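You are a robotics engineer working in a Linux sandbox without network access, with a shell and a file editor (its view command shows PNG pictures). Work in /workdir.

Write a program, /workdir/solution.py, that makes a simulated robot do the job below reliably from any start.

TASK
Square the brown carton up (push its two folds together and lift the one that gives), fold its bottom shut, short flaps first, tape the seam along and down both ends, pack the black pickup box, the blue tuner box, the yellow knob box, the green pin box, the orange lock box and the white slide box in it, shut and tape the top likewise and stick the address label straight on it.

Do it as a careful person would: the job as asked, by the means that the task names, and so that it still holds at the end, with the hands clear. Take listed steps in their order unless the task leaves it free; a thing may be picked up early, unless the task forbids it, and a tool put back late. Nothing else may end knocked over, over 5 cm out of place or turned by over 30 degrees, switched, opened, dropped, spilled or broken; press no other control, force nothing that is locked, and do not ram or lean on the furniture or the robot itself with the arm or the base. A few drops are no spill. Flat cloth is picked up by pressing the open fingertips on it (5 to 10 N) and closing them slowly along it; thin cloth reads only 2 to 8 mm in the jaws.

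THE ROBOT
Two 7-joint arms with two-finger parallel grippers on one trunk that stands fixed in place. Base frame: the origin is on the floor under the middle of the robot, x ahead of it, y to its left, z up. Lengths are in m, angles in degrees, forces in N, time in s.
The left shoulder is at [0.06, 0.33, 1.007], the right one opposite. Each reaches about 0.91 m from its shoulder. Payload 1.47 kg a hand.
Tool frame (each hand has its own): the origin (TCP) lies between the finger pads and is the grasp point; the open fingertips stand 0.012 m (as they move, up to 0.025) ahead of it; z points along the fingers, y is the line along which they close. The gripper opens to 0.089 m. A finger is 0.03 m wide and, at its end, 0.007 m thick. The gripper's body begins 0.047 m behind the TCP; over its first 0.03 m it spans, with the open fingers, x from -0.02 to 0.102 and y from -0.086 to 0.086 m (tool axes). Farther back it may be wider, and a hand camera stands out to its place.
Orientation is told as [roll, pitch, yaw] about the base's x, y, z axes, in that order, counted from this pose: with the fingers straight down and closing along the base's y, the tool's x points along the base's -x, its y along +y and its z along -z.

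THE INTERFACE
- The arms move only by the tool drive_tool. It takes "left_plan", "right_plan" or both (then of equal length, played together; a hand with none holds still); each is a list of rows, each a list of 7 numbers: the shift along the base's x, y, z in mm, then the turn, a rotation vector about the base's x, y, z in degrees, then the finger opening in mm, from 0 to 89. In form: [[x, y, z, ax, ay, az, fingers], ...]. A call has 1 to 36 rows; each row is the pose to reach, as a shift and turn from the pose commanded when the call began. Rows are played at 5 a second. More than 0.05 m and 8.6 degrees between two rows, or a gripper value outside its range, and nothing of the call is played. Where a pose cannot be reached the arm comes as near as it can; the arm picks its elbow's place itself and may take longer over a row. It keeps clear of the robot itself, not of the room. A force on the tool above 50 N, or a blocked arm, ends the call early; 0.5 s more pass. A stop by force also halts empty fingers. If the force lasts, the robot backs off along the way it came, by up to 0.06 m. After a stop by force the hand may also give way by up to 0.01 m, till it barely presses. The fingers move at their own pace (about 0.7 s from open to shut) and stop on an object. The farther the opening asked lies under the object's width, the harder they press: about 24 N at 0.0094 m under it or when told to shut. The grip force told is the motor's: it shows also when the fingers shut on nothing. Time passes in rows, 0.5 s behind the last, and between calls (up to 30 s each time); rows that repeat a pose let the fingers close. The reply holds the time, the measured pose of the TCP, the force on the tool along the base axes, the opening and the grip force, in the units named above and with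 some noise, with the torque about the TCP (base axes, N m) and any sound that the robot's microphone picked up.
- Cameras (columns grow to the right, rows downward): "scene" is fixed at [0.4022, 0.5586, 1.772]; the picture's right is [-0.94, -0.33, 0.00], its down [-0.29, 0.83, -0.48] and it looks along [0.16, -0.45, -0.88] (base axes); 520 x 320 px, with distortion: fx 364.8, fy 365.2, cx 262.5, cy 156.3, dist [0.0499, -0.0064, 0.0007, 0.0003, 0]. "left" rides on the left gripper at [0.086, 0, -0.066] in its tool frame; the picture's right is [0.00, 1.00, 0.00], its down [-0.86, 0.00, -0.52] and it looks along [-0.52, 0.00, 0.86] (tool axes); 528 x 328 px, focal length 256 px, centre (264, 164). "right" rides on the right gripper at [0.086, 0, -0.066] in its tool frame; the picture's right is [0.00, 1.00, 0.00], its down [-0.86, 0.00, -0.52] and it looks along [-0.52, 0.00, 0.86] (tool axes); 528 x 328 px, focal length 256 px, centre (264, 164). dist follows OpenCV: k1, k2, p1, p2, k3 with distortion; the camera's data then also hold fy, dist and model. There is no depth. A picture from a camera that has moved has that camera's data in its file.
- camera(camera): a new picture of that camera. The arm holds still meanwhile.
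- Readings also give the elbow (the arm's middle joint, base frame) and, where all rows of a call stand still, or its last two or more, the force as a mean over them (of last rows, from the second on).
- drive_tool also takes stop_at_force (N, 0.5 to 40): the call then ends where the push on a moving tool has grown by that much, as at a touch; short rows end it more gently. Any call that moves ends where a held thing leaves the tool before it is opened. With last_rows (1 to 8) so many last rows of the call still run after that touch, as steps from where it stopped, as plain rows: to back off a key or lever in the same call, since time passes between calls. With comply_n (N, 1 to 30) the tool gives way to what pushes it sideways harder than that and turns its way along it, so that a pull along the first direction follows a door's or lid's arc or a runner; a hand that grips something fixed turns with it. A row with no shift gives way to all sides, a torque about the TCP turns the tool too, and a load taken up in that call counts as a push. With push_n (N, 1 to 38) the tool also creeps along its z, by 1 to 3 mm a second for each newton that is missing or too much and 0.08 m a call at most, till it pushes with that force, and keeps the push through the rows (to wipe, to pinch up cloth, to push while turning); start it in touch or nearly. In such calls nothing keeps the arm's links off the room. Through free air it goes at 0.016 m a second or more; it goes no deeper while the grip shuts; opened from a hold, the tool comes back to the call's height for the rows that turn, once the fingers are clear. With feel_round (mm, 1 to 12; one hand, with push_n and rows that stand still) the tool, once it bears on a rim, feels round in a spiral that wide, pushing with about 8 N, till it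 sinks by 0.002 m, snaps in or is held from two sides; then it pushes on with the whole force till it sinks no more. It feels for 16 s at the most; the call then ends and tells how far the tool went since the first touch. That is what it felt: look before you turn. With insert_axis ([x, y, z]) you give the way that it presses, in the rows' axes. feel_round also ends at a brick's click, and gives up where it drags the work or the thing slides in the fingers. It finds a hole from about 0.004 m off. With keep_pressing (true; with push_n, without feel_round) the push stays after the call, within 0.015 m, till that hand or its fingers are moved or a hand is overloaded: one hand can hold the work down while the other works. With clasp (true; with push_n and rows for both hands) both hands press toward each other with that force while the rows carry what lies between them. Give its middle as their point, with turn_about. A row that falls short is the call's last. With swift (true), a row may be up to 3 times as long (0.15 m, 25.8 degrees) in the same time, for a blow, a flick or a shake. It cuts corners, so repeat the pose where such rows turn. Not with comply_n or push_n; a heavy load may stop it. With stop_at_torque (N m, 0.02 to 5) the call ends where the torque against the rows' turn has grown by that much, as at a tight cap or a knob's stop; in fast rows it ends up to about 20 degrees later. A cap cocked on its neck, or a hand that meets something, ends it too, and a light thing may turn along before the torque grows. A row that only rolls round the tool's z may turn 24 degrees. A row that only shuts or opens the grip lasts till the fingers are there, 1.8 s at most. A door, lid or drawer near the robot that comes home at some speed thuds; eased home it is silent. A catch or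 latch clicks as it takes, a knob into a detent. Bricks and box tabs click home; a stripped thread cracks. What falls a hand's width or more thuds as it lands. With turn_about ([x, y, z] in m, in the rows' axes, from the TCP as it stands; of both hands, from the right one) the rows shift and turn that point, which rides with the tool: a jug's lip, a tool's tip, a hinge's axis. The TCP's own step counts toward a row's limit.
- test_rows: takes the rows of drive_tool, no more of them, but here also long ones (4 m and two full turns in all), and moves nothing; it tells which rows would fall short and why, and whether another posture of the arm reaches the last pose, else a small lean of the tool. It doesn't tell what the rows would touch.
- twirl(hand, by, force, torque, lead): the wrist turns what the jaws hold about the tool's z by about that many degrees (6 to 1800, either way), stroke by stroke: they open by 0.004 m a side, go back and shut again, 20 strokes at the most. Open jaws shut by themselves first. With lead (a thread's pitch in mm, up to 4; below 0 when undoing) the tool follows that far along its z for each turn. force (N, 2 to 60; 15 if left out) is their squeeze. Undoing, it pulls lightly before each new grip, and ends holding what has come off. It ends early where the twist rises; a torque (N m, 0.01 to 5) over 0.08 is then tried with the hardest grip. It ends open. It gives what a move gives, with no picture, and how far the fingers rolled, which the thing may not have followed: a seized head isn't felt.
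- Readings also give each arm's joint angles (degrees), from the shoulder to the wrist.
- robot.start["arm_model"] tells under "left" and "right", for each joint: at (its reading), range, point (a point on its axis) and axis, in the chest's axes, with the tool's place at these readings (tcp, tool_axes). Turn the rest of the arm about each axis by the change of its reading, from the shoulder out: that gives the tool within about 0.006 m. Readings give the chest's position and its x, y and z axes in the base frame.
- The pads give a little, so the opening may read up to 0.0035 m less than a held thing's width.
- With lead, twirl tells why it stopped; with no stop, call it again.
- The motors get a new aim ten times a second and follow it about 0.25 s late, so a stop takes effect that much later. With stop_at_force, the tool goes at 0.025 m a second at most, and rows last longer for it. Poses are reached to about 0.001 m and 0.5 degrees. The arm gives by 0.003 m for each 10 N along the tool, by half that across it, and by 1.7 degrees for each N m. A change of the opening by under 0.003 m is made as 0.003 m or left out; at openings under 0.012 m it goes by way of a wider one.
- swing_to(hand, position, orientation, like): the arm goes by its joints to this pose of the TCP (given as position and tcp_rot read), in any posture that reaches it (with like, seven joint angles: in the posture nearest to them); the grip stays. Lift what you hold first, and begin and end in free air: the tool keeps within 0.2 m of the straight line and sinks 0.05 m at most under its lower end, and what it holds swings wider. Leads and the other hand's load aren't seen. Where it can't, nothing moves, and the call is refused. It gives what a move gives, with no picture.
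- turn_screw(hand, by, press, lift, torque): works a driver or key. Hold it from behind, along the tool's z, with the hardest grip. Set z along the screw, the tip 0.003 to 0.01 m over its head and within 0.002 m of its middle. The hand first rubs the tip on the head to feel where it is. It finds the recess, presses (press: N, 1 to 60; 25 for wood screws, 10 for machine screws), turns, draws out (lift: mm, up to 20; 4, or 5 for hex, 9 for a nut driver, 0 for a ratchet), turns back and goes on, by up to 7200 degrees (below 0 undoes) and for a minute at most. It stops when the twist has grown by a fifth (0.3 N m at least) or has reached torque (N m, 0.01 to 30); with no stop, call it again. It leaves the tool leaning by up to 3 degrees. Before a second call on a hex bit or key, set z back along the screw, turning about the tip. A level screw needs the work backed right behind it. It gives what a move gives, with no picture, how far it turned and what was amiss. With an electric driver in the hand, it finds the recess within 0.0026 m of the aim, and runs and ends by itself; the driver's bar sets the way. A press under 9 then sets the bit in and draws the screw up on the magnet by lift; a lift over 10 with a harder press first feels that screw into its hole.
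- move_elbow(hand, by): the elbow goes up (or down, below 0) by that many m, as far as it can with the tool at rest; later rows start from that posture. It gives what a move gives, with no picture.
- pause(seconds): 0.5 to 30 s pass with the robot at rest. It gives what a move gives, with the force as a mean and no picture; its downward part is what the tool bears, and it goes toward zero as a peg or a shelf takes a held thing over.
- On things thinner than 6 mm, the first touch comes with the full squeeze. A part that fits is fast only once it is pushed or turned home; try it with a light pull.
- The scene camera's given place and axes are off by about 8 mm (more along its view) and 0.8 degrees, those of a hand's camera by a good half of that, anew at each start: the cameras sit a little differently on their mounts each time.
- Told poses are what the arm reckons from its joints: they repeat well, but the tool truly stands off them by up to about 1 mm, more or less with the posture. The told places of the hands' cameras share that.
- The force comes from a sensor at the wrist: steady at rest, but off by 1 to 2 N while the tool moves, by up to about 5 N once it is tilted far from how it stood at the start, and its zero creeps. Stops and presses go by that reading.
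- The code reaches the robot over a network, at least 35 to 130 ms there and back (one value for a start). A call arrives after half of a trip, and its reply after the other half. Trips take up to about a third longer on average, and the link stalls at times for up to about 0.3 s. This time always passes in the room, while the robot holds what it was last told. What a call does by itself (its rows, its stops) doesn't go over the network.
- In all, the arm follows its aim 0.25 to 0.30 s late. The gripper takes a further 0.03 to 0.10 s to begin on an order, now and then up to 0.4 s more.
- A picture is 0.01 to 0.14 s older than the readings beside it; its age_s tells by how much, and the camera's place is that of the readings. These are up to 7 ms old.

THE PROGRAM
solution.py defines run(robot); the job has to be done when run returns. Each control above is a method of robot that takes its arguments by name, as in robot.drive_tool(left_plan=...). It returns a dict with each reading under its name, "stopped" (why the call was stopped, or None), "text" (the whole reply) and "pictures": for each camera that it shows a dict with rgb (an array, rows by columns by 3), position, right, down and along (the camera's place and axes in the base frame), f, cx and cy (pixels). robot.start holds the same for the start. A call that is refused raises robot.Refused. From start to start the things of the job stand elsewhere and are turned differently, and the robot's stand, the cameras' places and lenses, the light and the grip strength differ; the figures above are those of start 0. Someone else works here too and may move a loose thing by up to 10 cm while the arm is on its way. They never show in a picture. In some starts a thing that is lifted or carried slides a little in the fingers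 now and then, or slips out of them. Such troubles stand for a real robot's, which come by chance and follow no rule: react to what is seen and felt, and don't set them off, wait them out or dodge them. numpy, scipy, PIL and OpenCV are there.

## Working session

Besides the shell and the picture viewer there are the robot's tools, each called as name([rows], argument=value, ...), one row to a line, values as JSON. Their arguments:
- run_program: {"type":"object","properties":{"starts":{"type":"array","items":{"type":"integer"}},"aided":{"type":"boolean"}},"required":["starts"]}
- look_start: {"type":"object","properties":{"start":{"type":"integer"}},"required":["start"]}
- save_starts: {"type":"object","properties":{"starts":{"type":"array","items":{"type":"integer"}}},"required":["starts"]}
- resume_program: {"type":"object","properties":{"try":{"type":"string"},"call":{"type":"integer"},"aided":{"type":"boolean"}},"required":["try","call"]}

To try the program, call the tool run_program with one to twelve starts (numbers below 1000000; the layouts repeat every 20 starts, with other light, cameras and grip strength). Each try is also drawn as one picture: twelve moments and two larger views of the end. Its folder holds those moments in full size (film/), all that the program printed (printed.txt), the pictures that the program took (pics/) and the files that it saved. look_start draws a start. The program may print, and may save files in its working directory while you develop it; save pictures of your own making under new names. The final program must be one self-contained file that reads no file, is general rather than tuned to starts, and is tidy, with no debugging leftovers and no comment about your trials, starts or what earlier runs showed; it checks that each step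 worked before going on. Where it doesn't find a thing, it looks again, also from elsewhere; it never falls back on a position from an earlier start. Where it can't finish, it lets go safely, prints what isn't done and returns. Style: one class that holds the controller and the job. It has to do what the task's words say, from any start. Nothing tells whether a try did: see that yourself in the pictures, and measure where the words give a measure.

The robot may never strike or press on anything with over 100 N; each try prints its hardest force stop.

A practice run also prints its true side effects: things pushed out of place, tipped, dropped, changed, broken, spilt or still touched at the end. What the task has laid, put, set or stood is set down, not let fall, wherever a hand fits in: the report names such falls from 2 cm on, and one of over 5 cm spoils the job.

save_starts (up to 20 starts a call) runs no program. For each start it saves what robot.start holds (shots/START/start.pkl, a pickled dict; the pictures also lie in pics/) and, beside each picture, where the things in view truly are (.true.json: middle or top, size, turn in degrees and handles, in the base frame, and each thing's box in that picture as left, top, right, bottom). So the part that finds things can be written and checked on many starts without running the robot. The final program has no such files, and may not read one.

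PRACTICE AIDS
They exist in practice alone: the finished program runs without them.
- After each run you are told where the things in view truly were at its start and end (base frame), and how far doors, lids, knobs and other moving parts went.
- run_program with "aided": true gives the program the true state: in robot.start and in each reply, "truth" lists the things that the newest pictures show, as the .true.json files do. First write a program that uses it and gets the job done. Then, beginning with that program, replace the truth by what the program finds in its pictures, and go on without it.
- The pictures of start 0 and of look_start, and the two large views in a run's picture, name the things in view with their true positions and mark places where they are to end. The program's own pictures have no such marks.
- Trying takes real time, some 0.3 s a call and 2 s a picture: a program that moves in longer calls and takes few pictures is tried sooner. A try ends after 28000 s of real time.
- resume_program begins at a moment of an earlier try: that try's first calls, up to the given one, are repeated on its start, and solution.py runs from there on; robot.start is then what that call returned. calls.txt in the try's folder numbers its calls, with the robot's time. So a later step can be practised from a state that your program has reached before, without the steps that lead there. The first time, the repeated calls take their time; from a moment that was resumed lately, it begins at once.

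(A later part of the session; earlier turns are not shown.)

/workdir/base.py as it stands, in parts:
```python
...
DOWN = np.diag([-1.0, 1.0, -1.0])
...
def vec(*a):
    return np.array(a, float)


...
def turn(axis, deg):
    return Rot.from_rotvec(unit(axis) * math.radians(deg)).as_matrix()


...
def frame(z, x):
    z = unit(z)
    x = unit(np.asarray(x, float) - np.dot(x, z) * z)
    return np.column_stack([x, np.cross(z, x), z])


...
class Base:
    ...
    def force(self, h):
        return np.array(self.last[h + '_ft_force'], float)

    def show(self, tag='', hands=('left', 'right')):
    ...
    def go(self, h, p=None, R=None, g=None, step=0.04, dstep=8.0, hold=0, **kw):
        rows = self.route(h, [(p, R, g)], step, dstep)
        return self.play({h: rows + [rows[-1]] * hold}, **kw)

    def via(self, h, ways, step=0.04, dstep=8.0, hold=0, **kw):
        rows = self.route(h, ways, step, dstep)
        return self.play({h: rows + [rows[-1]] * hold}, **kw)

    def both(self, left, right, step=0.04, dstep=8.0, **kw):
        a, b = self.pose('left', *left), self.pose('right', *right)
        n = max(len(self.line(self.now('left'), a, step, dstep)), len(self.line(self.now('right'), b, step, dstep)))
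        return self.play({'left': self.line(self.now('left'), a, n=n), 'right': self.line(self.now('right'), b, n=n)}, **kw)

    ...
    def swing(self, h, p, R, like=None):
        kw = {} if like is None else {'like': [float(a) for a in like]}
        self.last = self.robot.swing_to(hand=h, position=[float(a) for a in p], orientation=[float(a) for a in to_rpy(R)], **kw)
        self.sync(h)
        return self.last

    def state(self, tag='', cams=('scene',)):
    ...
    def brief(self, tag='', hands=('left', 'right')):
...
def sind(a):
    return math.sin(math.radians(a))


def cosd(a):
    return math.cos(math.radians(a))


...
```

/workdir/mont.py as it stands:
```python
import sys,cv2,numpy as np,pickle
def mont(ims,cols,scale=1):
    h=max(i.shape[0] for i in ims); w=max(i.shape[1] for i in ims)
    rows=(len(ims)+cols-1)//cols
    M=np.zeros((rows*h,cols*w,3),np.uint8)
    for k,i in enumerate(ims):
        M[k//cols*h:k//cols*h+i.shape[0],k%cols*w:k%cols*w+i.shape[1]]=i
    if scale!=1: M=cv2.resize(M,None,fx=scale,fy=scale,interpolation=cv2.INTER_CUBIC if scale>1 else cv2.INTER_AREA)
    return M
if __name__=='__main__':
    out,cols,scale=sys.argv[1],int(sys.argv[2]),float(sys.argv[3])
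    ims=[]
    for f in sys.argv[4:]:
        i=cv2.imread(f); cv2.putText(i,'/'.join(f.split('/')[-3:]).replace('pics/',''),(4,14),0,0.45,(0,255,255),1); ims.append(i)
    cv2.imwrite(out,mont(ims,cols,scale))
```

run_program(starts=[14], aided=true)

```text
start 14: the program ran to its end; ended at 23 s after 14 calls; force stops 0; side effects: sh gun is still touched; picture: runs/016_start14/film.png
truly, at the start (base frame, m): brown carton middle [0.464, -0.237, 0.852], turned -79.0 degrees; black pickup box middle [0.36, -0.028, 0.866], turned -79.0 degrees; brown carton inside top [0.425, -0.244, 0.923], turned -79.0 degrees; blue tuner box middle [0.362, 0.112, 0.865], turned -70.0 degrees; yellow knob box middle [0.375, 0.217, 0.863], turned 93.0 degrees; green pin box middle [0.451, 0.009, 0.861], turned 152.0 degrees; orange lock box middle [0.543, 0.042, 0.863], turned -96.0 degrees; white slide box middle [0.478, 0.148, 0.865], turned 162.0 degrees; address label middle [0.62, -0.111, 0.932], turned -90.0 degrees; brown carton left bottom flap middle [0.381, -0.217, 0.858], turned to 0.0 degrees (shut 90.0, open 0.0); brown carton front bottom flap middle [0.384, -0.252, 0.852], turned to 0.0 degrees (shut 90.0, open 0.0); brown carton left wall middle [0.457, -0.203, 0.858], turned to 2.0 degrees (shut 90.0, open 0.0); brown carton back bottom flap middle [0.41, -0.39, 0.861], turned to 0.0 degrees (shut 90.0, open 0.0); brown carton left top flap middle [0.533, -0.188, 0.858], turned to 0.0 degrees (shut 90.0, open 0.0); brown carton back wall middle [0.49, -0.375, 0.861], turned to 178.0 degrees (shut 90.0, open 0.0); brown carton right bottom flap middle [0.42, -0.423, 0.854], turned to -0.0 degrees (shut 90.0, open 0.0)
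truly, at the end (base frame, m): black pickup box middle [0.36, -0.028, 0.866], turned -79.0 degrees; brown carton inside top [0.425, -0.244, 0.923], turned -79.0 degrees; blue tuner box middle [0.362, 0.112, 0.865], turned -70.0 degrees; yellow knob box middle [0.375, 0.217, 0.863], turned 93.0 degrees; green pin box middle [0.451, 0.009, 0.861], turned 152.0 degrees; orange lock box middle [0.543, 0.042, 0.863], turned -96.0 degrees; white slide box middle [0.478, 0.148, 0.865], turned 162.0 degrees; red tape gun middle [0.551, -0.415, 1.081], turned 45.0 degrees; brown carton back wall middle [0.49, -0.375, 0.861], turned to 178.0 degrees (shut 90.0, open 0.0); brown carton back top flap middle [0.57, -0.36, 0.861], turned to 0.0 degrees (shut 90.0, open 0.0); brown carton right wall middle [0.496, -0.409, 0.854], turned to 2.0 degrees (shut 90.0, open 0.0); brown carton right top flap middle [0.572, -0.395, 0.854], turned to -0.0 degrees (shut 90.0, open 0.0); brown carton back bottom flap middle [0.41, -0.39, 0.861], turned to 0.0 degrees (shut 90.0, open 0.0); brown carton left wall middle [0.457, -0.203, 0.858], turned to 2.0 degrees (shut 90.0, open 0.0); brown carton left top flap middle [0.533, -0.188, 0.858], turned to 0.0 degrees (shut 90.0, open 0.0); brown carton front bottom flap middle [0.384, -0.252, 0.852], turned to 0.0 degrees (shut 90.0, open 0.0)
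truly, parts that move: brown carton left bottom flap turns from 90 (shut) to 0 (open) degrees: 0 at the start, 0 to 0 on the way, 0 at the end; brown carton front bottom flap turns from 90 (shut) to 0 (open) degrees: 0 at the start, 0 to 0 on the way, 0 at the end; brown carton left wall turns from 90 (shut) to 0 (open) degrees: 2 at the start, 2 to 2 on the way, 2 at the end; brown carton back bottom flap turns from 90 (shut) to 0 (open) degrees: 0 at the start, 0 to 0 on the way, 0 at the end; brown carton left top flap turns from 90 (shut) to 0 (open) degrees: 0 at the start, 0 to 0 on the way, 0 at the end; brown carton back wall turns from 90 (shut) to 0 (open) degrees: 178 at the start, 178 to 178 on the way, 178 at the end; brown carton right bottom flap turns from 90 (shut) to 0 (open) degrees: -0 at the start, -0 to -0 on the way, -0 at the end; brown carton right wall turns from 90 (shut) to 0 (open) degrees: 2 at the start, 2 to 2 on the way, 2 at the end
<look> t=2.4 carton [0.464, -0.237, 0.852] yaw -79.0 tilt 0 | rbf=-0 bbf=0 rw=2 bw=178 btf=0 fbf=0 lbf=0
{'name': 'red tape gun', 'centre': [0.508, -0.579, 0.879], 'size': [0.307, 0.125, 0.058], 'yaw': -3.0, 'tilt': 0, 'foot_top_z': [0.85, 0.908], 'handles': [[0.414, -0.593, 0.879]]}
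[gripped] t=7.7 stop=None
   r p=[0.4622, -0.595, 0.8788] rot=[0.1, 0.1, -3.0] F=[-0.7, 0.7, 0.1] T=[0.0, -0.13, 0.11] w=0.0221 gf=24.9 q=[73.9, -65.7, -84.8, 116.4, -65.9, 83.8, -166.9]
[lifted] t=10.3 stop=None
   r p=[0.4617, -0.5958, 0.9386] rot=[0.0, 0.0, -3.1] F=[0.0, -0.2, -3.4] T=[-0.07, 0.17, -0.01] w=0.0221 gf=25.0 q=[73.5, -62.0, -78.9, 112.1, -60.1, 88.9, -168.8]
<look> t=10.3 carton [0.464, -0.237, 0.852] yaw -79.0 tilt 0 | rbf=-0 rw=2 bbf=0 bw=178 rtf=-0 btf=0 fbf=0
{'name': 'red tape gun', 'centre': [0.512, -0.582, 0.926], 'size': [0.307, 0.125, 0.058], 'yaw': -3.0, 'tilt': 19, 'foot_top_z': [0.847, 1.004], 'handles': [[0.423, -0.594, 0.957]]}
[vertical] t=16.9 stop=None
   r p=[0.5202, -0.4198, 1.1298] rot=[129.5, 90.0, -5.4] F=[0.0, 0.3, -5.4] T=[0.08, 0.03, -0.03] w=0.0221 gf=24.8 q=[55.0, -72.0, -70.5, 140.5, 30.5, 26.9, -94.9]
<look> t=16.9 carton [0.464, -0.237, 0.852] yaw -79.0 tilt 0 | bw=178 rw=2 btf=0 bbf=0 rbf=-0 ftf=0 fbf=0 rtf=-0
{'name': 'red tape gun', 'centre': [0.551, -0.415, 1.081], 'size': [0.307, 0.125, 0.058], 'yaw': 45.0, 'tilt': 123, 'foot_top_z': [0.936, 1.225], 'handles': [[0.502, -0.439, 1.159]]}
[left] t=23.3 stop=None
   l p=[0.5052, -0.3357, 1.0292] rot=[0.0, -44.1, -80.0] F=[-0.7, 0.5, 0.3] T=[-0.02, -0.06, 0.08] w=0.0888 gf=0.1 q=[64.1, 44.4, -19.9, 61.4, 48.7, 43.0, 127.6]
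```

```bash
cd /workdir && ls runs/016_start14/pics/*.png && python3 mont.py v/m.png 2 1.3 $(ls runs/016_start14/pics/*.png | tail -4)
```

```text
runs/016_start14/pics/000_left.png
runs/016_start14/pics/000_right.png
runs/016_start14/pics/000_scene.png
runs/016_start14/pics/002_scene.png
runs/016_start14/pics/003_right.png
runs/016_start14/pics/009_right.png
runs/016_start14/pics/013_right.png
runs/016_start14/pics/014_scene.png
runs/016_start14/pics/017_left.png
```

View /workdir/v/m.png

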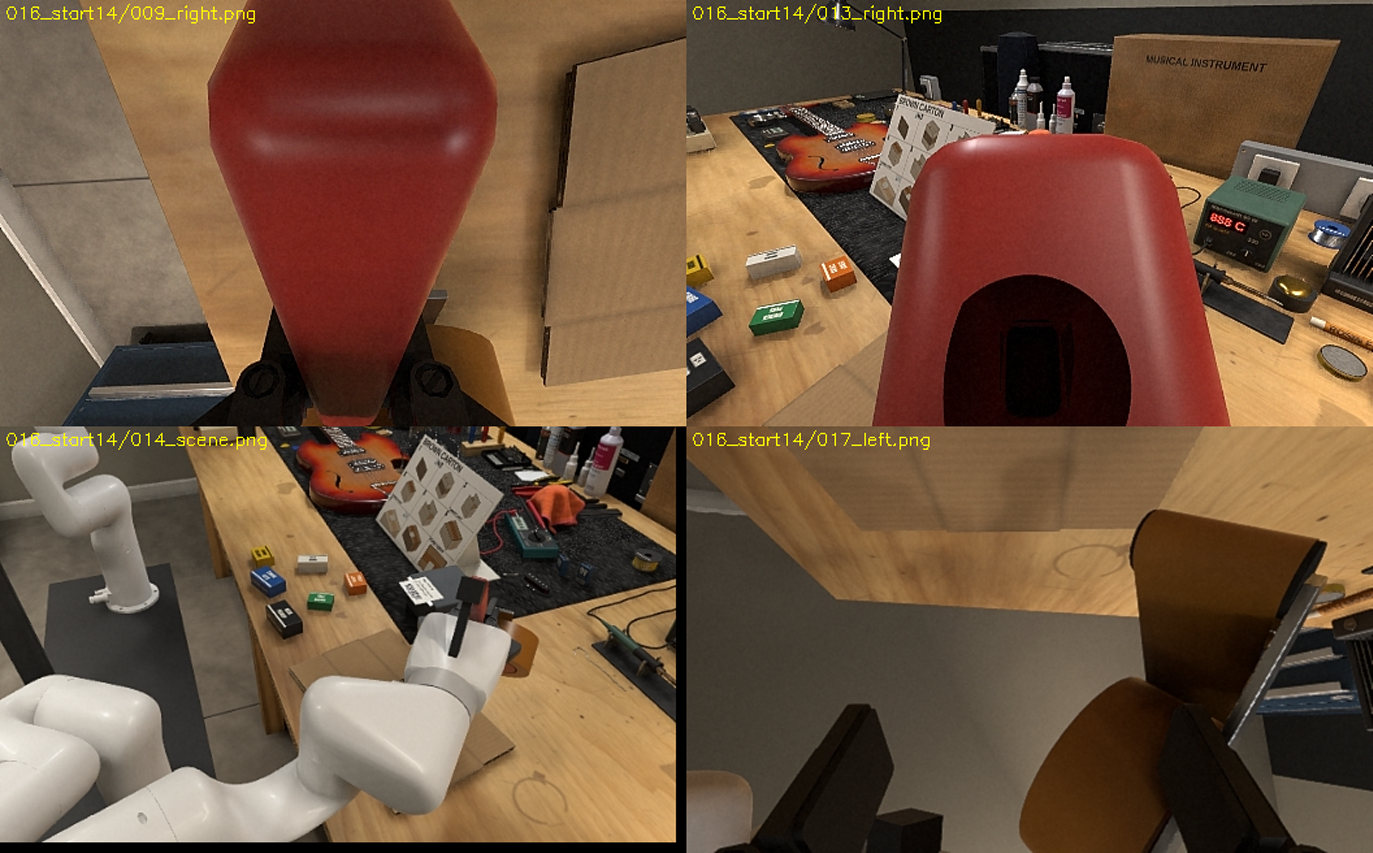

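```bash
cd /workdir
cat > solution.py <<'EOF'
import sys; sys.path.insert(0,'/workdir')
from base import *
def run(robot):
    b=Base(robot)
    b.both((vec(0.35,0.15,1.2),),(vec(0.40,-0.55,1.1),))
    T=b.state('look',('scene','right'))
    g=T['red tape gun']
    G=turn(Z,g['yaw']); c=np.array(g['centre']); gx=G@X
    be=28
    p=c+G@vec(-0.050,-0.019,0.001); R=frame(sind(be)*gx-cosd(be)*Z,gx)
    b.via('right',[(vec(0.45,-0.58,1.05),turn(Z,-90)@DOWN,45),(None,turn(Z,-175)@DOWN),(p+Z*0.08,R,45)]); b.go('right',p,step=0.02,hold=3); b.show('there',['right']); b.go('right',g=0,hold=3); b.show('gripped',['right'])
    b.go('right',p+Z*0.15,step=0.01,hold=3); b.show('lifted',['right'])
    T=b.state('look',('right','scene')); print(T.get('red tape gun'))
EOF
```

```text
(no output)
```

run_program(starts=[14], aided=true)

```text
start 14: the program ran to its end; ended at 17 s after 9 calls; force stops 0; side effects: sh gun is still touched; picture: runs/017_start14/film.png
truly, at the start (base frame, m): brown carton middle [0.464, -0.237, 0.852], turned -79.0 degrees; black pickup box middle [0.36, -0.028, 0.866], turned -79.0 degrees; brown carton inside top [0.425, -0.244, 0.923], turned -79.0 degrees; blue tuner box middle [0.362, 0.112, 0.865], turned -70.0 degrees; yellow knob box middle [0.375, 0.217, 0.863], turned 93.0 degrees; green pin box middle [0.451, 0.009, 0.861], turned 152.0 degrees; orange lock box middle [0.543, 0.042, 0.863], turned -96.0 degrees; white slide box middle [0.478, 0.148, 0.865], turned 162.0 degrees; address label middle [0.62, -0.111, 0.932], turned -90.0 degrees; brown carton left bottom flap middle [0.381, -0.217, 0.858], turned to 0.0 degrees (shut 90.0, open 0.0); brown carton front bottom flap middle [0.384, -0.252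, 0.852], turned to 0.0 degrees (shut 90.0, open 0.0); brown carton left wall middle [0.457, -0.203, 0.858], turned to 2.0 degrees (shut 90.0, open 0.0); brown carton back bottom flap middle [0.41, -0.39, 0.861], turned to 0.0 degrees (shut 90.0, open 0.0); brown carton left top flap middle [0.533, -0.188, 0.858], turned to 0.0 degrees (shut 90.0, open 0.0); brown carton back wall middle [0.49, -0.375, 0.861], turned to 178.0 degrees (shut 90.0, open 0.0); brown carton right bottom flap middle [0.42, -0.423, 0.854], turned to -0.0 degrees (shut 90.0, open 0.0)
truly, at the end (base frame, m): brown carton middle [0.464, -0.237, 0.852], turned -79.0 degrees; black pickup box middle [0.36, -0.028, 0.866], turned -79.0 degrees; blue tuner box middle [0.362, 0.112, 0.865], turned -70.0 degrees; yellow knob box middle [0.375, 0.217, 0.863], turned 93.0 degrees; green pin box middle [0.451, 0.009, 0.861], turned 152.0 degrees; orange lock box middle [0.543, 0.042, 0.863], turned -96.0 degrees; white slide box middle [0.478, 0.148, 0.865], turned 162.0 degrees; address label middle [0.62, -0.111, 0.932], turned -90.0 degrees; red tape gun middle [0.511, -0.581, 1.018], turned -3.0 degrees; brown carton right bottom flap middle [0.42, -0.423, 0.854], turned to -0.0 degrees (shut 90.0, open 0.0); brown carton right wall middle [0.496, -0.409, 0.854], turned to 2.0 degrees (shut 90.0, open 0.0); brown carton back bottom flap middle [0.41, -0.39, 0.861], turned to 0.0 degrees (shut 90.0, open 0.0); brown carton back wall middle [0.49, -0.375, 0.861], turned to 178.0 degrees (shut 90.0, open 0.0); brown carton back top flap middle [0.57, -0.36, 0.861], turned to 0.0 degrees (shut 90.0, open 0.0); brown carton front bottom flap middle [0.384, -0.252, 0.852], turned to 0.0 degrees (shut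 90.0, open 0.0); brown carton left bottom flap middle [0.381, -0.217, 0.858], turned to 0.0 degrees (shut 90.0, open 0.0)
truly, parts that move: brown carton left bottom flap turns from 90 (shut) to 0 (open) degrees: 0 at the start, 0 to 0 on the way, 0 at the end; brown carton front bottom flap turns from 90 (shut) to 0 (open) degrees: 0 at the start, 0 to 0 on the way, 0 at the end; brown carton left wall turns from 90 (shut) to 0 (open) degrees: 2 at the start, 2 to 2 on the way, 2 at the end; brown carton back bottom flap turns from 90 (shut) to 0 (open) degrees: 0 at the start, 0 to 0 on the way, 0 at the end; brown carton left top flap turns from 90 (shut) to 0 (open) degrees: 0 at the start, 0 to 0 on the way, 0 at the end; brown carton back wall turns from 90 (shut) to 0 (open) degrees: 178 at the start, 178 to 178 on the way, 178 at the end; brown carton right bottom flap turns from 90 (shut) to 0 (open) degrees: -0 at the start, -0 to -0 on the way, -0 at the end; brown carton right wall turns from 90 (shut) to 0 (open) degrees: 2 at the start, 2 to 2 on the way, 2 at the end
<look> t=2.4 carton [0.464, -0.237, 0.852] yaw -79.0 tilt 0 | rbf=-0 bbf=0 rw=2 bw=178 btf=0 fbf=0 lbf=0
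[there] t=10.7 stop=None
   r p=[0.4565, -0.5959, 0.8802] rot=[-0.1, 27.9, 176.8] F=[0.3, 0.3, 0.3] T=[-0.04, 0.06, -0.02] w=0.0447 gf=0.0 q=[47.9, -26.1, -89.5, 143.7, -26.5, 16.5, -19.1]
[gripped] t=12.6 stop=None
   r p=[0.4565, -0.5958, 0.8803] rot=[-0.1, 28.0, 176.8] F=[-0.2, 0.9, 0.8] T=[-0.01, 0.06, 0.06] w=0.0221 gf=24.3 q=[47.9, -26.2, -89.4, 143.7, -26.6, 16.5, -19.2]
[lifted] t=17.0 stop=None
   r p=[0.4565, -0.5957, 1.0297] rot=[0.0, 27.9, 176.9] F=[0.0, 0.4, -4.1] T=[-0.12, 0.33, -0.03] w=0.0221 gf=24.5 q=[29.2, -35.5, -59.9, 131.4, -24.7, 44.1, -14.9]
<look> t=17.0 carton [0.464, -0.237, 0.852] yaw -79.0 tilt 0 | rbf=-0 rw=2 bbf=0 bw=178 btf=0 fbf=0 lbf=0
{'name': 'red tape gun', 'centre': [0.511, -0.581, 1.018], 'size': [0.307, 0.125, 0.058], 'yaw': -3.0, 'tilt': 17, 'foot_top_z': [0.945, 1.09], 'handles': [[0.42, -0.594, 1.045]]}
```

```bash
cd /workdir && cat > solution.py <<'EOF'
import sys; sys.path.insert(0,'/workdir')
from base import *
GR=frame(vec(1,0,-1),X); GP=vec(-0.0547,-0.0175,-0.0045); ROLLER=vec(0.140,-0.049,0)
def gun(p,d,lean):
    """roller centre at p, travel d, handle leaning ahead by lean"""
    gx=-(cosd(lean)*Z+sind(lean)*d); gz=np.cross(Z,d); G=np.column_stack([gx,np.cross(gz,gx),gz])
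    return p+G@(GP-ROLLER),G@GR,0
def run(robot):
    b=Base(robot); b.g['right']=0
    d=-X
    b.go('right',*gun(vec(0.56,-0.36,0.95),d,25)); b.show('',['right'])
    RL=frame(-Y*sind(35)-Z*cosd(35),Y)
    b.via('left',[(vec(0.4,0.0,1.1),turn(Z,-20)@DOWN,0)])
    b.swing('left',vec(0.47,-0.19,0.93),RL); b.go('left',vec(0.47,-0.19,0.87),step=0.01,stop_at_force=10); b.show('',['left'])
    T=b.state('a',('left',)); print(T.get('red tape gun'))
    b.go('right',*gun(vec(0.56,-0.36,0.86),d,25),step=0.01,stop_at_force=5); b.show('touch',['right'])
    T=b.state('a',('left',)); print(T.get('red tape gun'))
    for k in range(4):
        b.go('right',b.p['right']+d*0.025,step=0.005,hold=0); b.brief('roll',['right'])
    T=b.state('a',('left','scene')); print({k:v for k,v in T.items() if 'tape' in k})
    b.go('right',b.p['right']+Z*0.03,step=0.005); b.brief('lift',['right'])
    T=b.state('a',('left','scene')); print({k:v for k,v in T.items() if 'tape' in k})
EOF
```

```text
(no output)
```

resume_program(try="runs/017_start14", call=9, aided=true)

```text
start 14: the program ran to its end; ended at 46 s after 16 calls; force stops 0; side effects: sh carton left is still touched; sh gun is still touched; picture: runs/018_start14/film.png
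truly, at the start (base frame, m): brown carton middle [0.464, -0.237, 0.852], turned -79.0 degrees; black pickup box middle [0.36, -0.028, 0.866], turned -79.0 degrees; brown carton inside top [0.425, -0.244, 0.923], turned -79.0 degrees; blue tuner box middle [0.362, 0.112, 0.865], turned -70.0 degrees; yellow knob box middle [0.375, 0.217, 0.863], turned 93.0 degrees; green pin box middle [0.451, 0.009, 0.861], turned 152.0 degrees; orange lock box middle [0.543, 0.042, 0.863], turned -96.0 degrees; white slide box middle [0.478, 0.148, 0.865], turned 162.0 degrees; address label middle [0.62, -0.111, 0.932], turned -90.0 degrees; brown carton left bottom flap middle [0.381, -0.217, 0.858], turned to 0.0 degrees (shut 90.0, open 0.0); brown carton front bottom flap middle [0.384, -0.252, 0.852], turned to 0.0 degrees (shut 90.0, open 0.0); brown carton left wall middle [0.457, -0.203, 0.858], turned to 2.0 degrees (shut 90.0, open 0.0); brown carton back bottom flap middle [0.41, -0.39, 0.861], turned to 0.0 degrees (shut 90.0, open 0.0); brown carton left top flap middle [0.533, -0.188, 0.858], turned to 0.0 degrees (shut 90.0, open 0.0); brown carton back wall middle [0.49, -0.375, 0.861], turned to 178.0 degrees (shut 90.0, open 0.0); brown carton right bottom flap middle [0.42, -0.423, 0.854], turned to -0.0 degrees (shut 90.0, open 0.0)
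truly, at the end (base frame, m): brown carton middle [0.464, -0.238, 0.852], turned -79.0 degrees; black pickup box middle [0.36, -0.028, 0.866], turned -79.0 degrees; brown carton inside top [0.425, -0.245, 0.923], turned -79.0 degrees; blue tuner box middle [0.362, 0.112, 0.865], turned -70.0 degrees; yellow knob box middle [0.375, 0.217, 0.863], turned 93.0 degrees; white slide box middle [0.478, 0.148, 0.865], turned 162.0 degrees; address label middle [0.62, -0.111, 0.932], turned -90.0 degrees; brown carton left wall middle [0.458, -0.203, 0.858], turned to 2.0 degrees (shut 90.0, open 0.0); brown carton left top flap middle [0.534, -0.189, 0.858], turned to 0.0 degrees (shut 90.0, open 0.0); red tape gun middle [0.448, -0.353, 1.053], turned 7.0 degrees; brown carton front top flap middle [0.544, -0.223, 0.852], turned to 0.1 degrees (shut 90.0, open 0.0); brown carton left bottom flap middle [0.382, -0.218, 0.858], turned to 0.0 degrees (shut 90.0, open 0.0); brown carton front bottom flap middle [0.384, -0.253, 0.852], turned to 0.0 degrees (shut 90.0, open 0.0); brown carton back wall middle [0.49, -0.375, 0.861], turned to 178.0 degrees (shut 90.0, open 0.0); brown carton back top flap middle [0.57, -0.36, 0.86], turned to 0.5 degrees (shut 90.0, open 0.0); brown carton back bottom flap middle [0.41, -0.39, 0.861], turned to 0.0 degrees (shut 90.0, open 0.0)
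truly, parts that move: brown carton left bottom flap turns from 90 (shut) to 0 (open) degrees: 0 at the start, 0 to 0 on the way, 0 at the end; brown carton front bottom flap turns from 90 (shut) to 0 (open) degrees: 0 at the start, 0 to 0 on the way, 0 at the end; brown carton left wall turns from 90 (shut) to 0 (open) degrees: 2 at the start, 2 to 2 on the way, 2 at the end; brown carton back bottom flap turns from 90 (shut) to 0 (open) degrees: 0 at the start, 0 to 0 on the way, 0 at the end; brown carton left top flap turns from 90 (shut) to 0 (open) degrees: 0 at the start, 0 to 0 on the way, 0 at the end; brown carton back wall turns from 90 (shut) to 0 (open) degrees: 178 at the start, 178 to 178 on the way, 178 at the end; brown carton right bottom flap turns from 90 (shut) to 0 (open) degrees: -0 at the start, -0 to -0 on the way, -0 at the end; brown carton right wall turns from 90 (shut) to 0 (open) degrees: 2 at the start, 2 to 2 on the way, 2 at the end
14.9, 32.5, 72.8, 56.9]
[] t=31.7 stop=stopped in row 7 (left hand): the force on the tool changed by as much as was asked; the commanded pose now lies on the row's line, as far along as the tool got
   l p=[0.4709, -0.1897, 0.8882] rot=[0.4, -35.4, -90.5] F=[-0.8, 0.6, 1.1] T=[-0.05, -0.07, 0.07] w=0.0 gf=19.0 q=[61.7, 29.2, -17.1, 100.6, 57.8, 36.9, 94.6]
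   stopped in row 7 (left hand): the force on the tool changed by as much as was asked; the commanded pose now lies on the row's line, as far along as the tool got
<a> t=31.7 carton [0.464, -0.238, 0.852] yaw -79.0 tilt 0 | lw=2 ltf=0 ftf=0 lbf=0 fbf=0 bw=178
{'name': 'red tape gun', 'centre': [0.548, -0.353, 1.094], 'size': [0.307, 0.125, 0.058], 'yaw': 7.0, 'tilt': 92, 'foot_top_z': [0.927, 1.26], 'handles': [[0.493, -0.357, 1.171]]}
[touch] t=35.7 stop=stopped in row 9 (right hand): the force on the tool changed by as much as was asked; the commanded pose now lies on the row's line, as far along as the tool got
   r p=[0.5066, -0.355, 1.0697] rot=[-34.0, -39.8, 113.2] F=[-0.2, 0.2, -2.8] T=[0.09, 0.02, -0.03] w=0.0221 gf=24.6 q=[39.3, -20.9, -57.3, 123.9, 36.1, 66.2, 47.7]
   stopped in row 9 (right hand): the force on the tool changed by as much as was asked; the commanded pose now lies on the row's line, as far along as the tool got
<a> t=35.7 carton [0.464, -0.238, 0.852] yaw -79.0 tilt 0 | lw=2 ltf=0 ftf=0 lbf=0 fbf=0 bw=178
{'name': 'red tape gun', 'centre': [0.548, -0.352, 1.024], 'size': [0.307, 0.125, 0.058], 'yaw': 7.0, 'tilt': 92, 'foot_top_z': [0.857, 1.19], 'handles': [[0.493, -0.357, 1.101]]}
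[roll] t=37.6 r: p=[0.4819, -0.3555, 1.07] F=[0.1, 0.5, -1.3] 
[roll] t=39.5 r: p=[0.4561, -0.3551, 1.0698] F=[0.0, 0.4, -0.9] 
[roll] t=41.3 r: p=[0.4312, -0.355, 1.0699] F=[0.2, 0.1, -1.1] 
[roll] t=43.2 r: p=[0.4065, -0.3549, 1.0703] F=[0.0, 0.2, 0.2] 
<a> t=43.2 carton [0.464, -0.238, 0.852] yaw -79.0 tilt 0 | lw=2 ltf=0 ftf=0 lbf=0 fbf=0 bw=178
{'red tape gun': {'name': 'red tape gun', 'centre': [0.448, -0.353, 1.024], 'size': [0.307, 0.125, 0.058], 'yaw': 7.0, 'tilt': 93, 'foot_top_z': [0.858, 1.191], 'handles': [[0.393, -0.358, 1.101]]}}
[lift] t=45.5 r: p=[0.4069, -0.3557, 1.0993] F=[-0.6, 0.1, -5.2] 
<a> t=45.5 carton [0.464, -0.238, 0.852] yaw -79.0 tilt 0 | lw=2 ltf=0 ftf=0 lbf=0 fbf=0 bw=178
{'red tape gun': {'name': 'red tape gun', 'centre': [0.448, -0.353, 1.053], 'size': [0.307, 0.125, 0.058], 'yaw': 7.0, 'tilt': 93, 'foot_top_z': [0.886, 1.219], 'handles': [[0.394, -0.358, 1.131]]}}
```

```bash
cd /workdir && python3 mont.py v/m.png 2 1.3 $(ls runs/018_start14/pics/*.png | tail -6)
```

```text
(no output)
```

View /workdir/v/m.png

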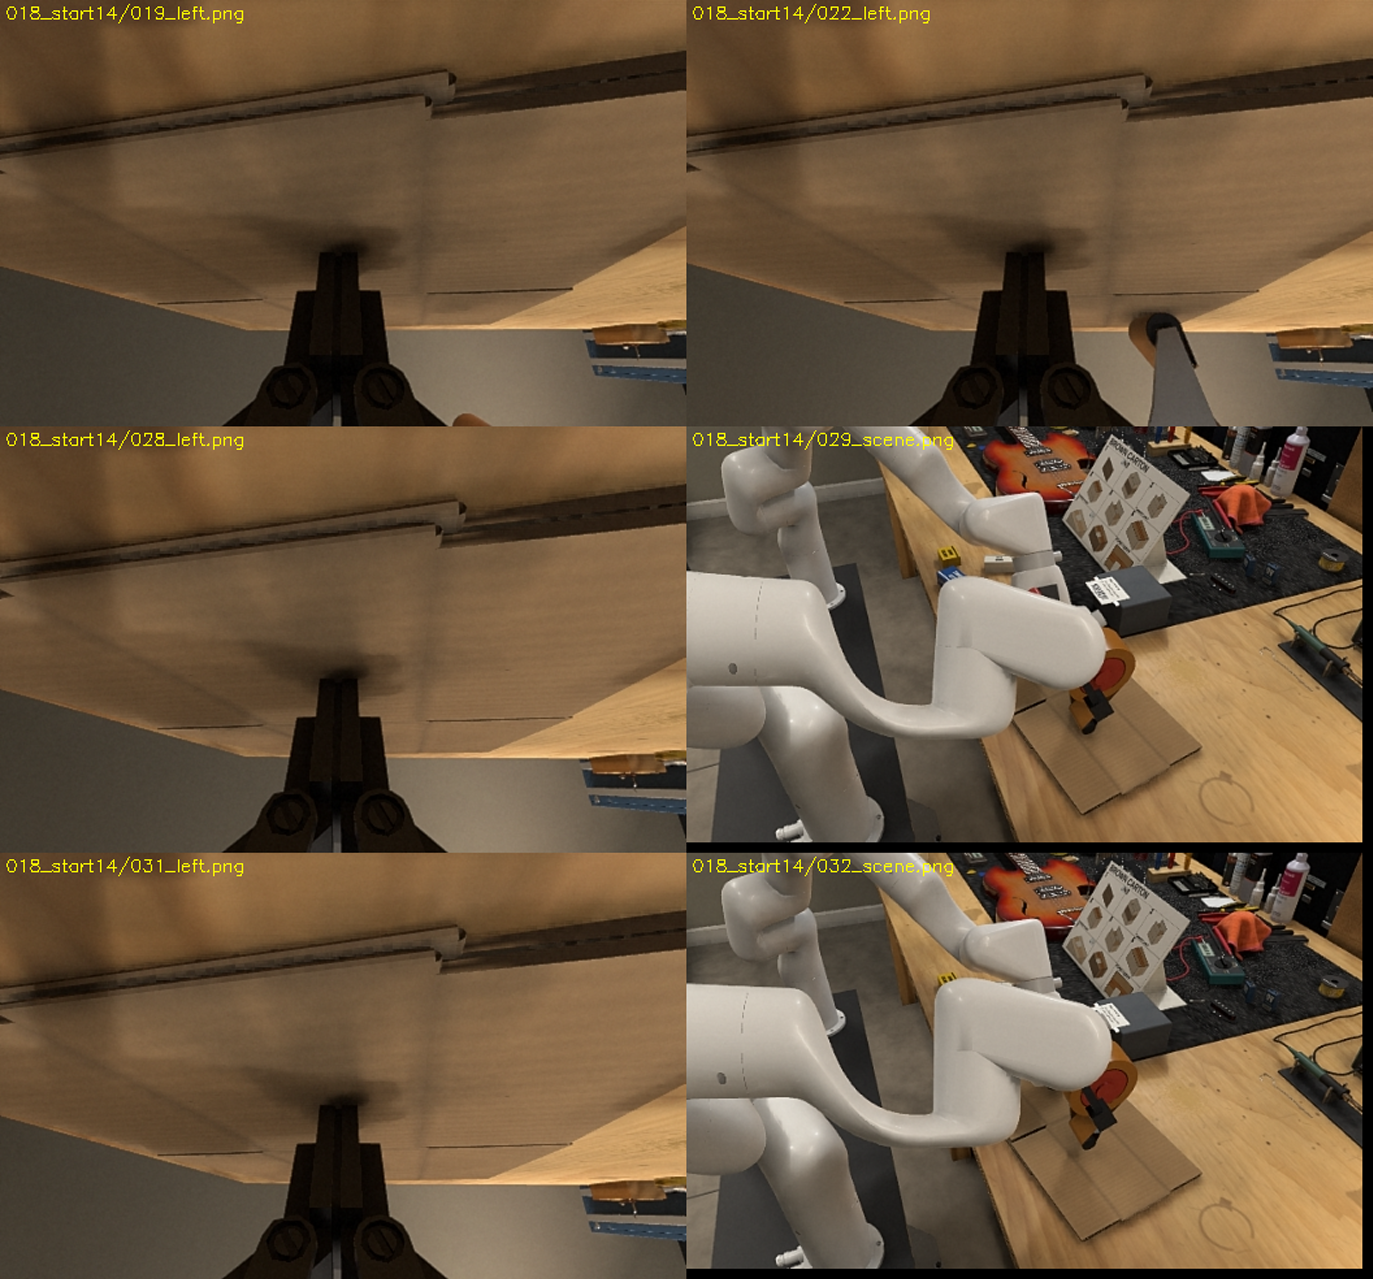

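```bash
cd /workdir && cat runs/018_start14/calls.txt | tr '\n' ';' && cat > solution.py <<'EOF'
import sys; sys.path.insert(0,'/workdir')
from base import *
GR=frame(vec(1,0,-1),X); GP=vec(-0.0547,-0.0175,-0.0045); ROLLER=vec(0.140,-0.049,0)
def gun(p,d,lean):
    """roller centre at p, travel d, handle leaning ahead by lean"""
    gx=-(cosd(lean)*Z+sind(lean)*d); gz=np.cross(Z,d); G=np.column_stack([gx,np.cross(gz,gx),gz])
    return p+G@(GP-ROLLER),G@GR,0
def run(robot):
    b=Base(robot); b.g['right']=0; b.g['left']=0
    d=-X
    b.go('left',b.p['left']-Z*0.005)
    b.go('right',*gun(vec(0.53,-0.33,0.89),d,50),hold=2); b.brief('free',['right']); f0=b.force('right')
    b.go('right',*gun(vec(0.53,-0.33,0.86),d,50),step=0.01,stop_at_force=5); b.brief('touch',['right'])
    for k in range(4):
        f=b.force('right')[2]-f0[2]
        if f>10: break
        b.go('right',b.p['right']-Z*0.003,hold=1); b.brief('press',['right'])
    T=b.state('a',('left',)); print(T.get('red tape gun'))
    for k in range(4):
        b.go('right',b.p['right']+d*0.02,step=0.005,hold=0); b.brief('roll',['right'])
    T=b.state('a',('left','scene')); print({k:v for k,v in T.items() if 'tape' in k})
    b.go('right',b.p['right']+Z*0.03,step=0.005); b.brief('lift',['right'])
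    T=b.state('a',('left','scene')); print({k:v for k,v in T.items() if 'tape' in k})
EOF
```

```text
1 2.4 s drive_tool;2 2.5 s camera;3 2.6 s camera;4 8.7 s drive_tool;5 10.7 s drive_tool;6 12.6 s drive_tool;7 17.0 s drive_tool;8 17.1 s camera;9 17.2 s camera;10 20.5 s drive_tool;11 22.9 s drive_tool;12 28.7 s swing_to;13 31.7 s drive_tool;14 31.8 s camera;15 35.7 s drive_tool;16 35.8 s camera;17 37.6 s drive_tool;18 39.5 s drive_tool;19 41.3 s drive_tool;20 43.2 s drive_tool;21 43.3 s camera;22 43.4 s camera;23 45.5 s drive_tool;24 45.6 s camera;25 45.7 s camera;
```

resume_program(try="runs/018_start14", call=14, aided=true)

```text
start 14: the program ran to its end; ended at 49 s after 17 calls; force stops 0; side effects: sh carton left is still touched; sh gun is still touched; picture: runs/019_start14/film.png
truly, at the start (base frame, m): brown carton middle [0.464, -0.237, 0.852], turned -79.0 degrees; black pickup box middle [0.36, -0.028, 0.866], turned -79.0 degrees; brown carton inside top [0.425, -0.244, 0.923], turned -79.0 degrees; blue tuner box middle [0.362, 0.112, 0.865], turned -70.0 degrees; yellow knob box middle [0.375, 0.217, 0.863], turned 93.0 degrees; green pin box middle [0.451, 0.009, 0.861], turned 152.0 degrees; orange lock box middle [0.543, 0.042, 0.863], turned -96.0 degrees; white slide box middle [0.478, 0.148, 0.865], turned 162.0 degrees; address label middle [0.62, -0.111, 0.932], turned -90.0 degrees; brown carton left bottom flap middle [0.381, -0.217, 0.858], turned to 0.0 degrees (shut 90.0, open 0.0); brown carton front bottom flap middle [0.384, -0.252, 0.852], turned to 0.0 degrees (shut 90.0, open 0.0); brown carton left wall middle [0.457, -0.203, 0.858], turned to 2.0 degrees (shut 90.0, open 0.0); brown carton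 back bottom flap middle [0.41, -0.39, 0.861], turned to 0.0 degrees (shut 90.0, open 0.0); brown carton left top flap middle [0.533, -0.188, 0.858], turned to 0.0 degrees (shut 90.0, open 0.0); brown carton back wall middle [0.49, -0.375, 0.861], turned to 178.0 degrees (shut 90.0, open 0.0); brown carton right bottom flap middle [0.42, -0.423, 0.854], turned to -0.0 degrees (shut 90.0, open 0.0)
truly, at the end (base frame, m): brown carton middle [0.464, -0.238, 0.852], turned -79.0 degrees; black pickup box middle [0.36, -0.028, 0.866], turned -79.0 degrees; blue tuner box middle [0.362, 0.112, 0.865], turned -70.0 degrees; yellow knob box middle [0.375, 0.217, 0.863], turned 93.0 degrees; green pin box middle [0.451, 0.009, 0.861], turned 152.0 degrees; white slide box middle [0.478, 0.148, 0.865], turned 162.0 degrees; address label middle [0.62, -0.111, 0.932], turned -90.0 degrees; brown carton left wall middle [0.458, -0.204, 0.858], turned to 2.0 degrees (shut 90.0, open 0.0); brown carton left top flap middle [0.534, -0.189, 0.858], turned to 0.0 degrees (shut 90.0, open 0.0); red tape gun middle [0.374, -0.329, 1.021], turned -1.0 degrees; brown carton front top flap middle [0.544, -0.223, 0.852], turned to 0.1 degrees (shut 90.0, open 0.0); brown carton left bottom flap middle [0.382, -0.218, 0.858], turned to 0.0 degrees (shut 90.0, open 0.0); brown carton front bottom flap middle [0.384, -0.253, 0.852], turned to 0.0 degrees (shut 90.0, open 0.0); brown carton back wall middle [0.49, -0.376, 0.861], turned to 178.0 degrees (shut 90.0, open 0.0); brown carton back top flap middle [0.57, -0.36, 0.86], turned to 0.4 degrees (shut 90.0, open 0.0); brown carton back bottom flap middle [0.41, -0.391, 0.861], turned to 0.0 degrees (shut 90.0, open 0.0)
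truly, parts that move: brown carton left bottom flap turns from 90 (shut) to 0 (open) degrees: 0 at the start, 0 to 0 on the way, 0 at the end; brown carton front bottom flap turns from 90 (shut) to 0 (open) degrees: 0 at the start, 0 to 0 on the way, 0 at the end; brown carton left wall turns from 90 (shut) to 0 (open) degrees: 2 at the start, 2 to 2 on the way, 2 at the end; brown carton back bottom flap turns from 90 (shut) to 0 (open) degrees: 0 at the start, 0 to 0 on the way, 0 at the end; brown carton left top flap turns from 90 (shut) to 0 (open) degrees: 0 at the start, 0 to 0 on the way, 0 at the end; brown carton back wall turns from 90 (shut) to 0 (open) degrees: 178 at the start, 178 to 178 on the way, 178 at the end; brown carton right bottom flap turns from 90 (shut) to 0 (open) degrees: -0 at the start, -0 to -0 on the way, -0 at the end; brown carton right wall turns from 90 (shut) to 0 (open) degrees: 2 at the start, 2 to 2 on the way, 2 at the end
[free] t=33.7 r: p=[0.4011, -0.3256, 1.0396] F=[-0.6, 0.7, -4.5] 
[touch] t=35.4 r: p=[0.4009, -0.3256, 1.0228] F=[-0.3, 0.3, -4.0] stopped in row 4 (right hand): the force on the tool changed by as much as was asked; the commanded pose now lies on the row's line, as far along as the tool got
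[press] t=36.4 r: p=[0.4009, -0.326, 1.0218] F=[-0.6, -0.1, 0.2] 
[press] t=37.5 r: p=[0.4009, -0.3262, 1.0202] F=[-0.9, -0.2, 1.8] 
[press] t=38.5 r: p=[0.4003, -0.3262, 1.0177] F=[-0.2, 0.2, 3.6] 
[press] t=39.5 r: p=[0.4006, -0.326, 1.0161] F=[-1.1, 0.4, 6.1] 
<a> t=39.5 carton [0.464, -0.238, 0.852] yaw -79.0 tilt 0 | lw=2 ltf=0 ftf=0 lbf=0 bbf=0 bw=178 rbf=-0
{'name': 'red tape gun', 'centre': [0.455, -0.33, 0.998], 'size': [0.307, 0.125, 0.058], 'yaw': 0.0, 'tilt': 90, 'foot_top_z': [0.857, 1.14], 'handles': [[0.369, -0.329, 1.04]]}
[roll] t=41.3 r: p=[0.3813, -0.3266, 1.0159] F=[-0.1, -0.3, 4.8] 
[roll] t=42.9 r: p=[0.3617, -0.3265, 1.0153] F=[0.7, 0.2, 5.2] 
[roll] t=44.5 r: p=[0.3415, -0.3267, 1.0158] F=[0.6, -0.1, 5.0] 
[roll] t=46.2 r: p=[0.3213, -0.3265, 1.0158] F=[0.6, -0.1, 4.9] 
<a> t=46.2 carton [0.464, -0.238, 0.852] yaw -79.0 tilt 0 | lw=2 ltf=0 ftf=0 lbf=0 bw=178 bbf=0 btf=0 fbf=0
{'red tape gun': {'name': 'red tape gun', 'centre': [0.376, -0.33, 0.998], 'size': [0.307, 0.125, 0.058], 'yaw': -1.0, 'tilt': 90, 'foot_top_z': [0.857, 1.139], 'handles': [[0.29, -0.329, 1.039]]}}
[lift] t=48.5 r: p=[0.3209, -0.3256, 1.0421] F=[-0.3, -0.1, -4.8] 
<a> t=48.5 carton [0.464, -0.238, 0.852] yaw -79.0 tilt 0 | lw=2 ltf=0 ftf=0 lbf=0 fbf=0 bw=178 btf=0 bbf=0
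{'red tape gun': {'name': 'red tape gun', 'centre': [0.374, -0.329, 1.021], 'size': [0.307, 0.125, 0.058], 'yaw': -1.0, 'tilt': 90, 'foot_top_z': [0.875, 1.167], 'handles': [[0.291, -0.328, 1.067]]}}
```

```bash
cd /workdir && python3 mont.py v/m.png 2 1.3 $(ls runs/019_start14/pics/*.png | tail -5) runs/019_start14/film/10*
```

```text
(no output)
```

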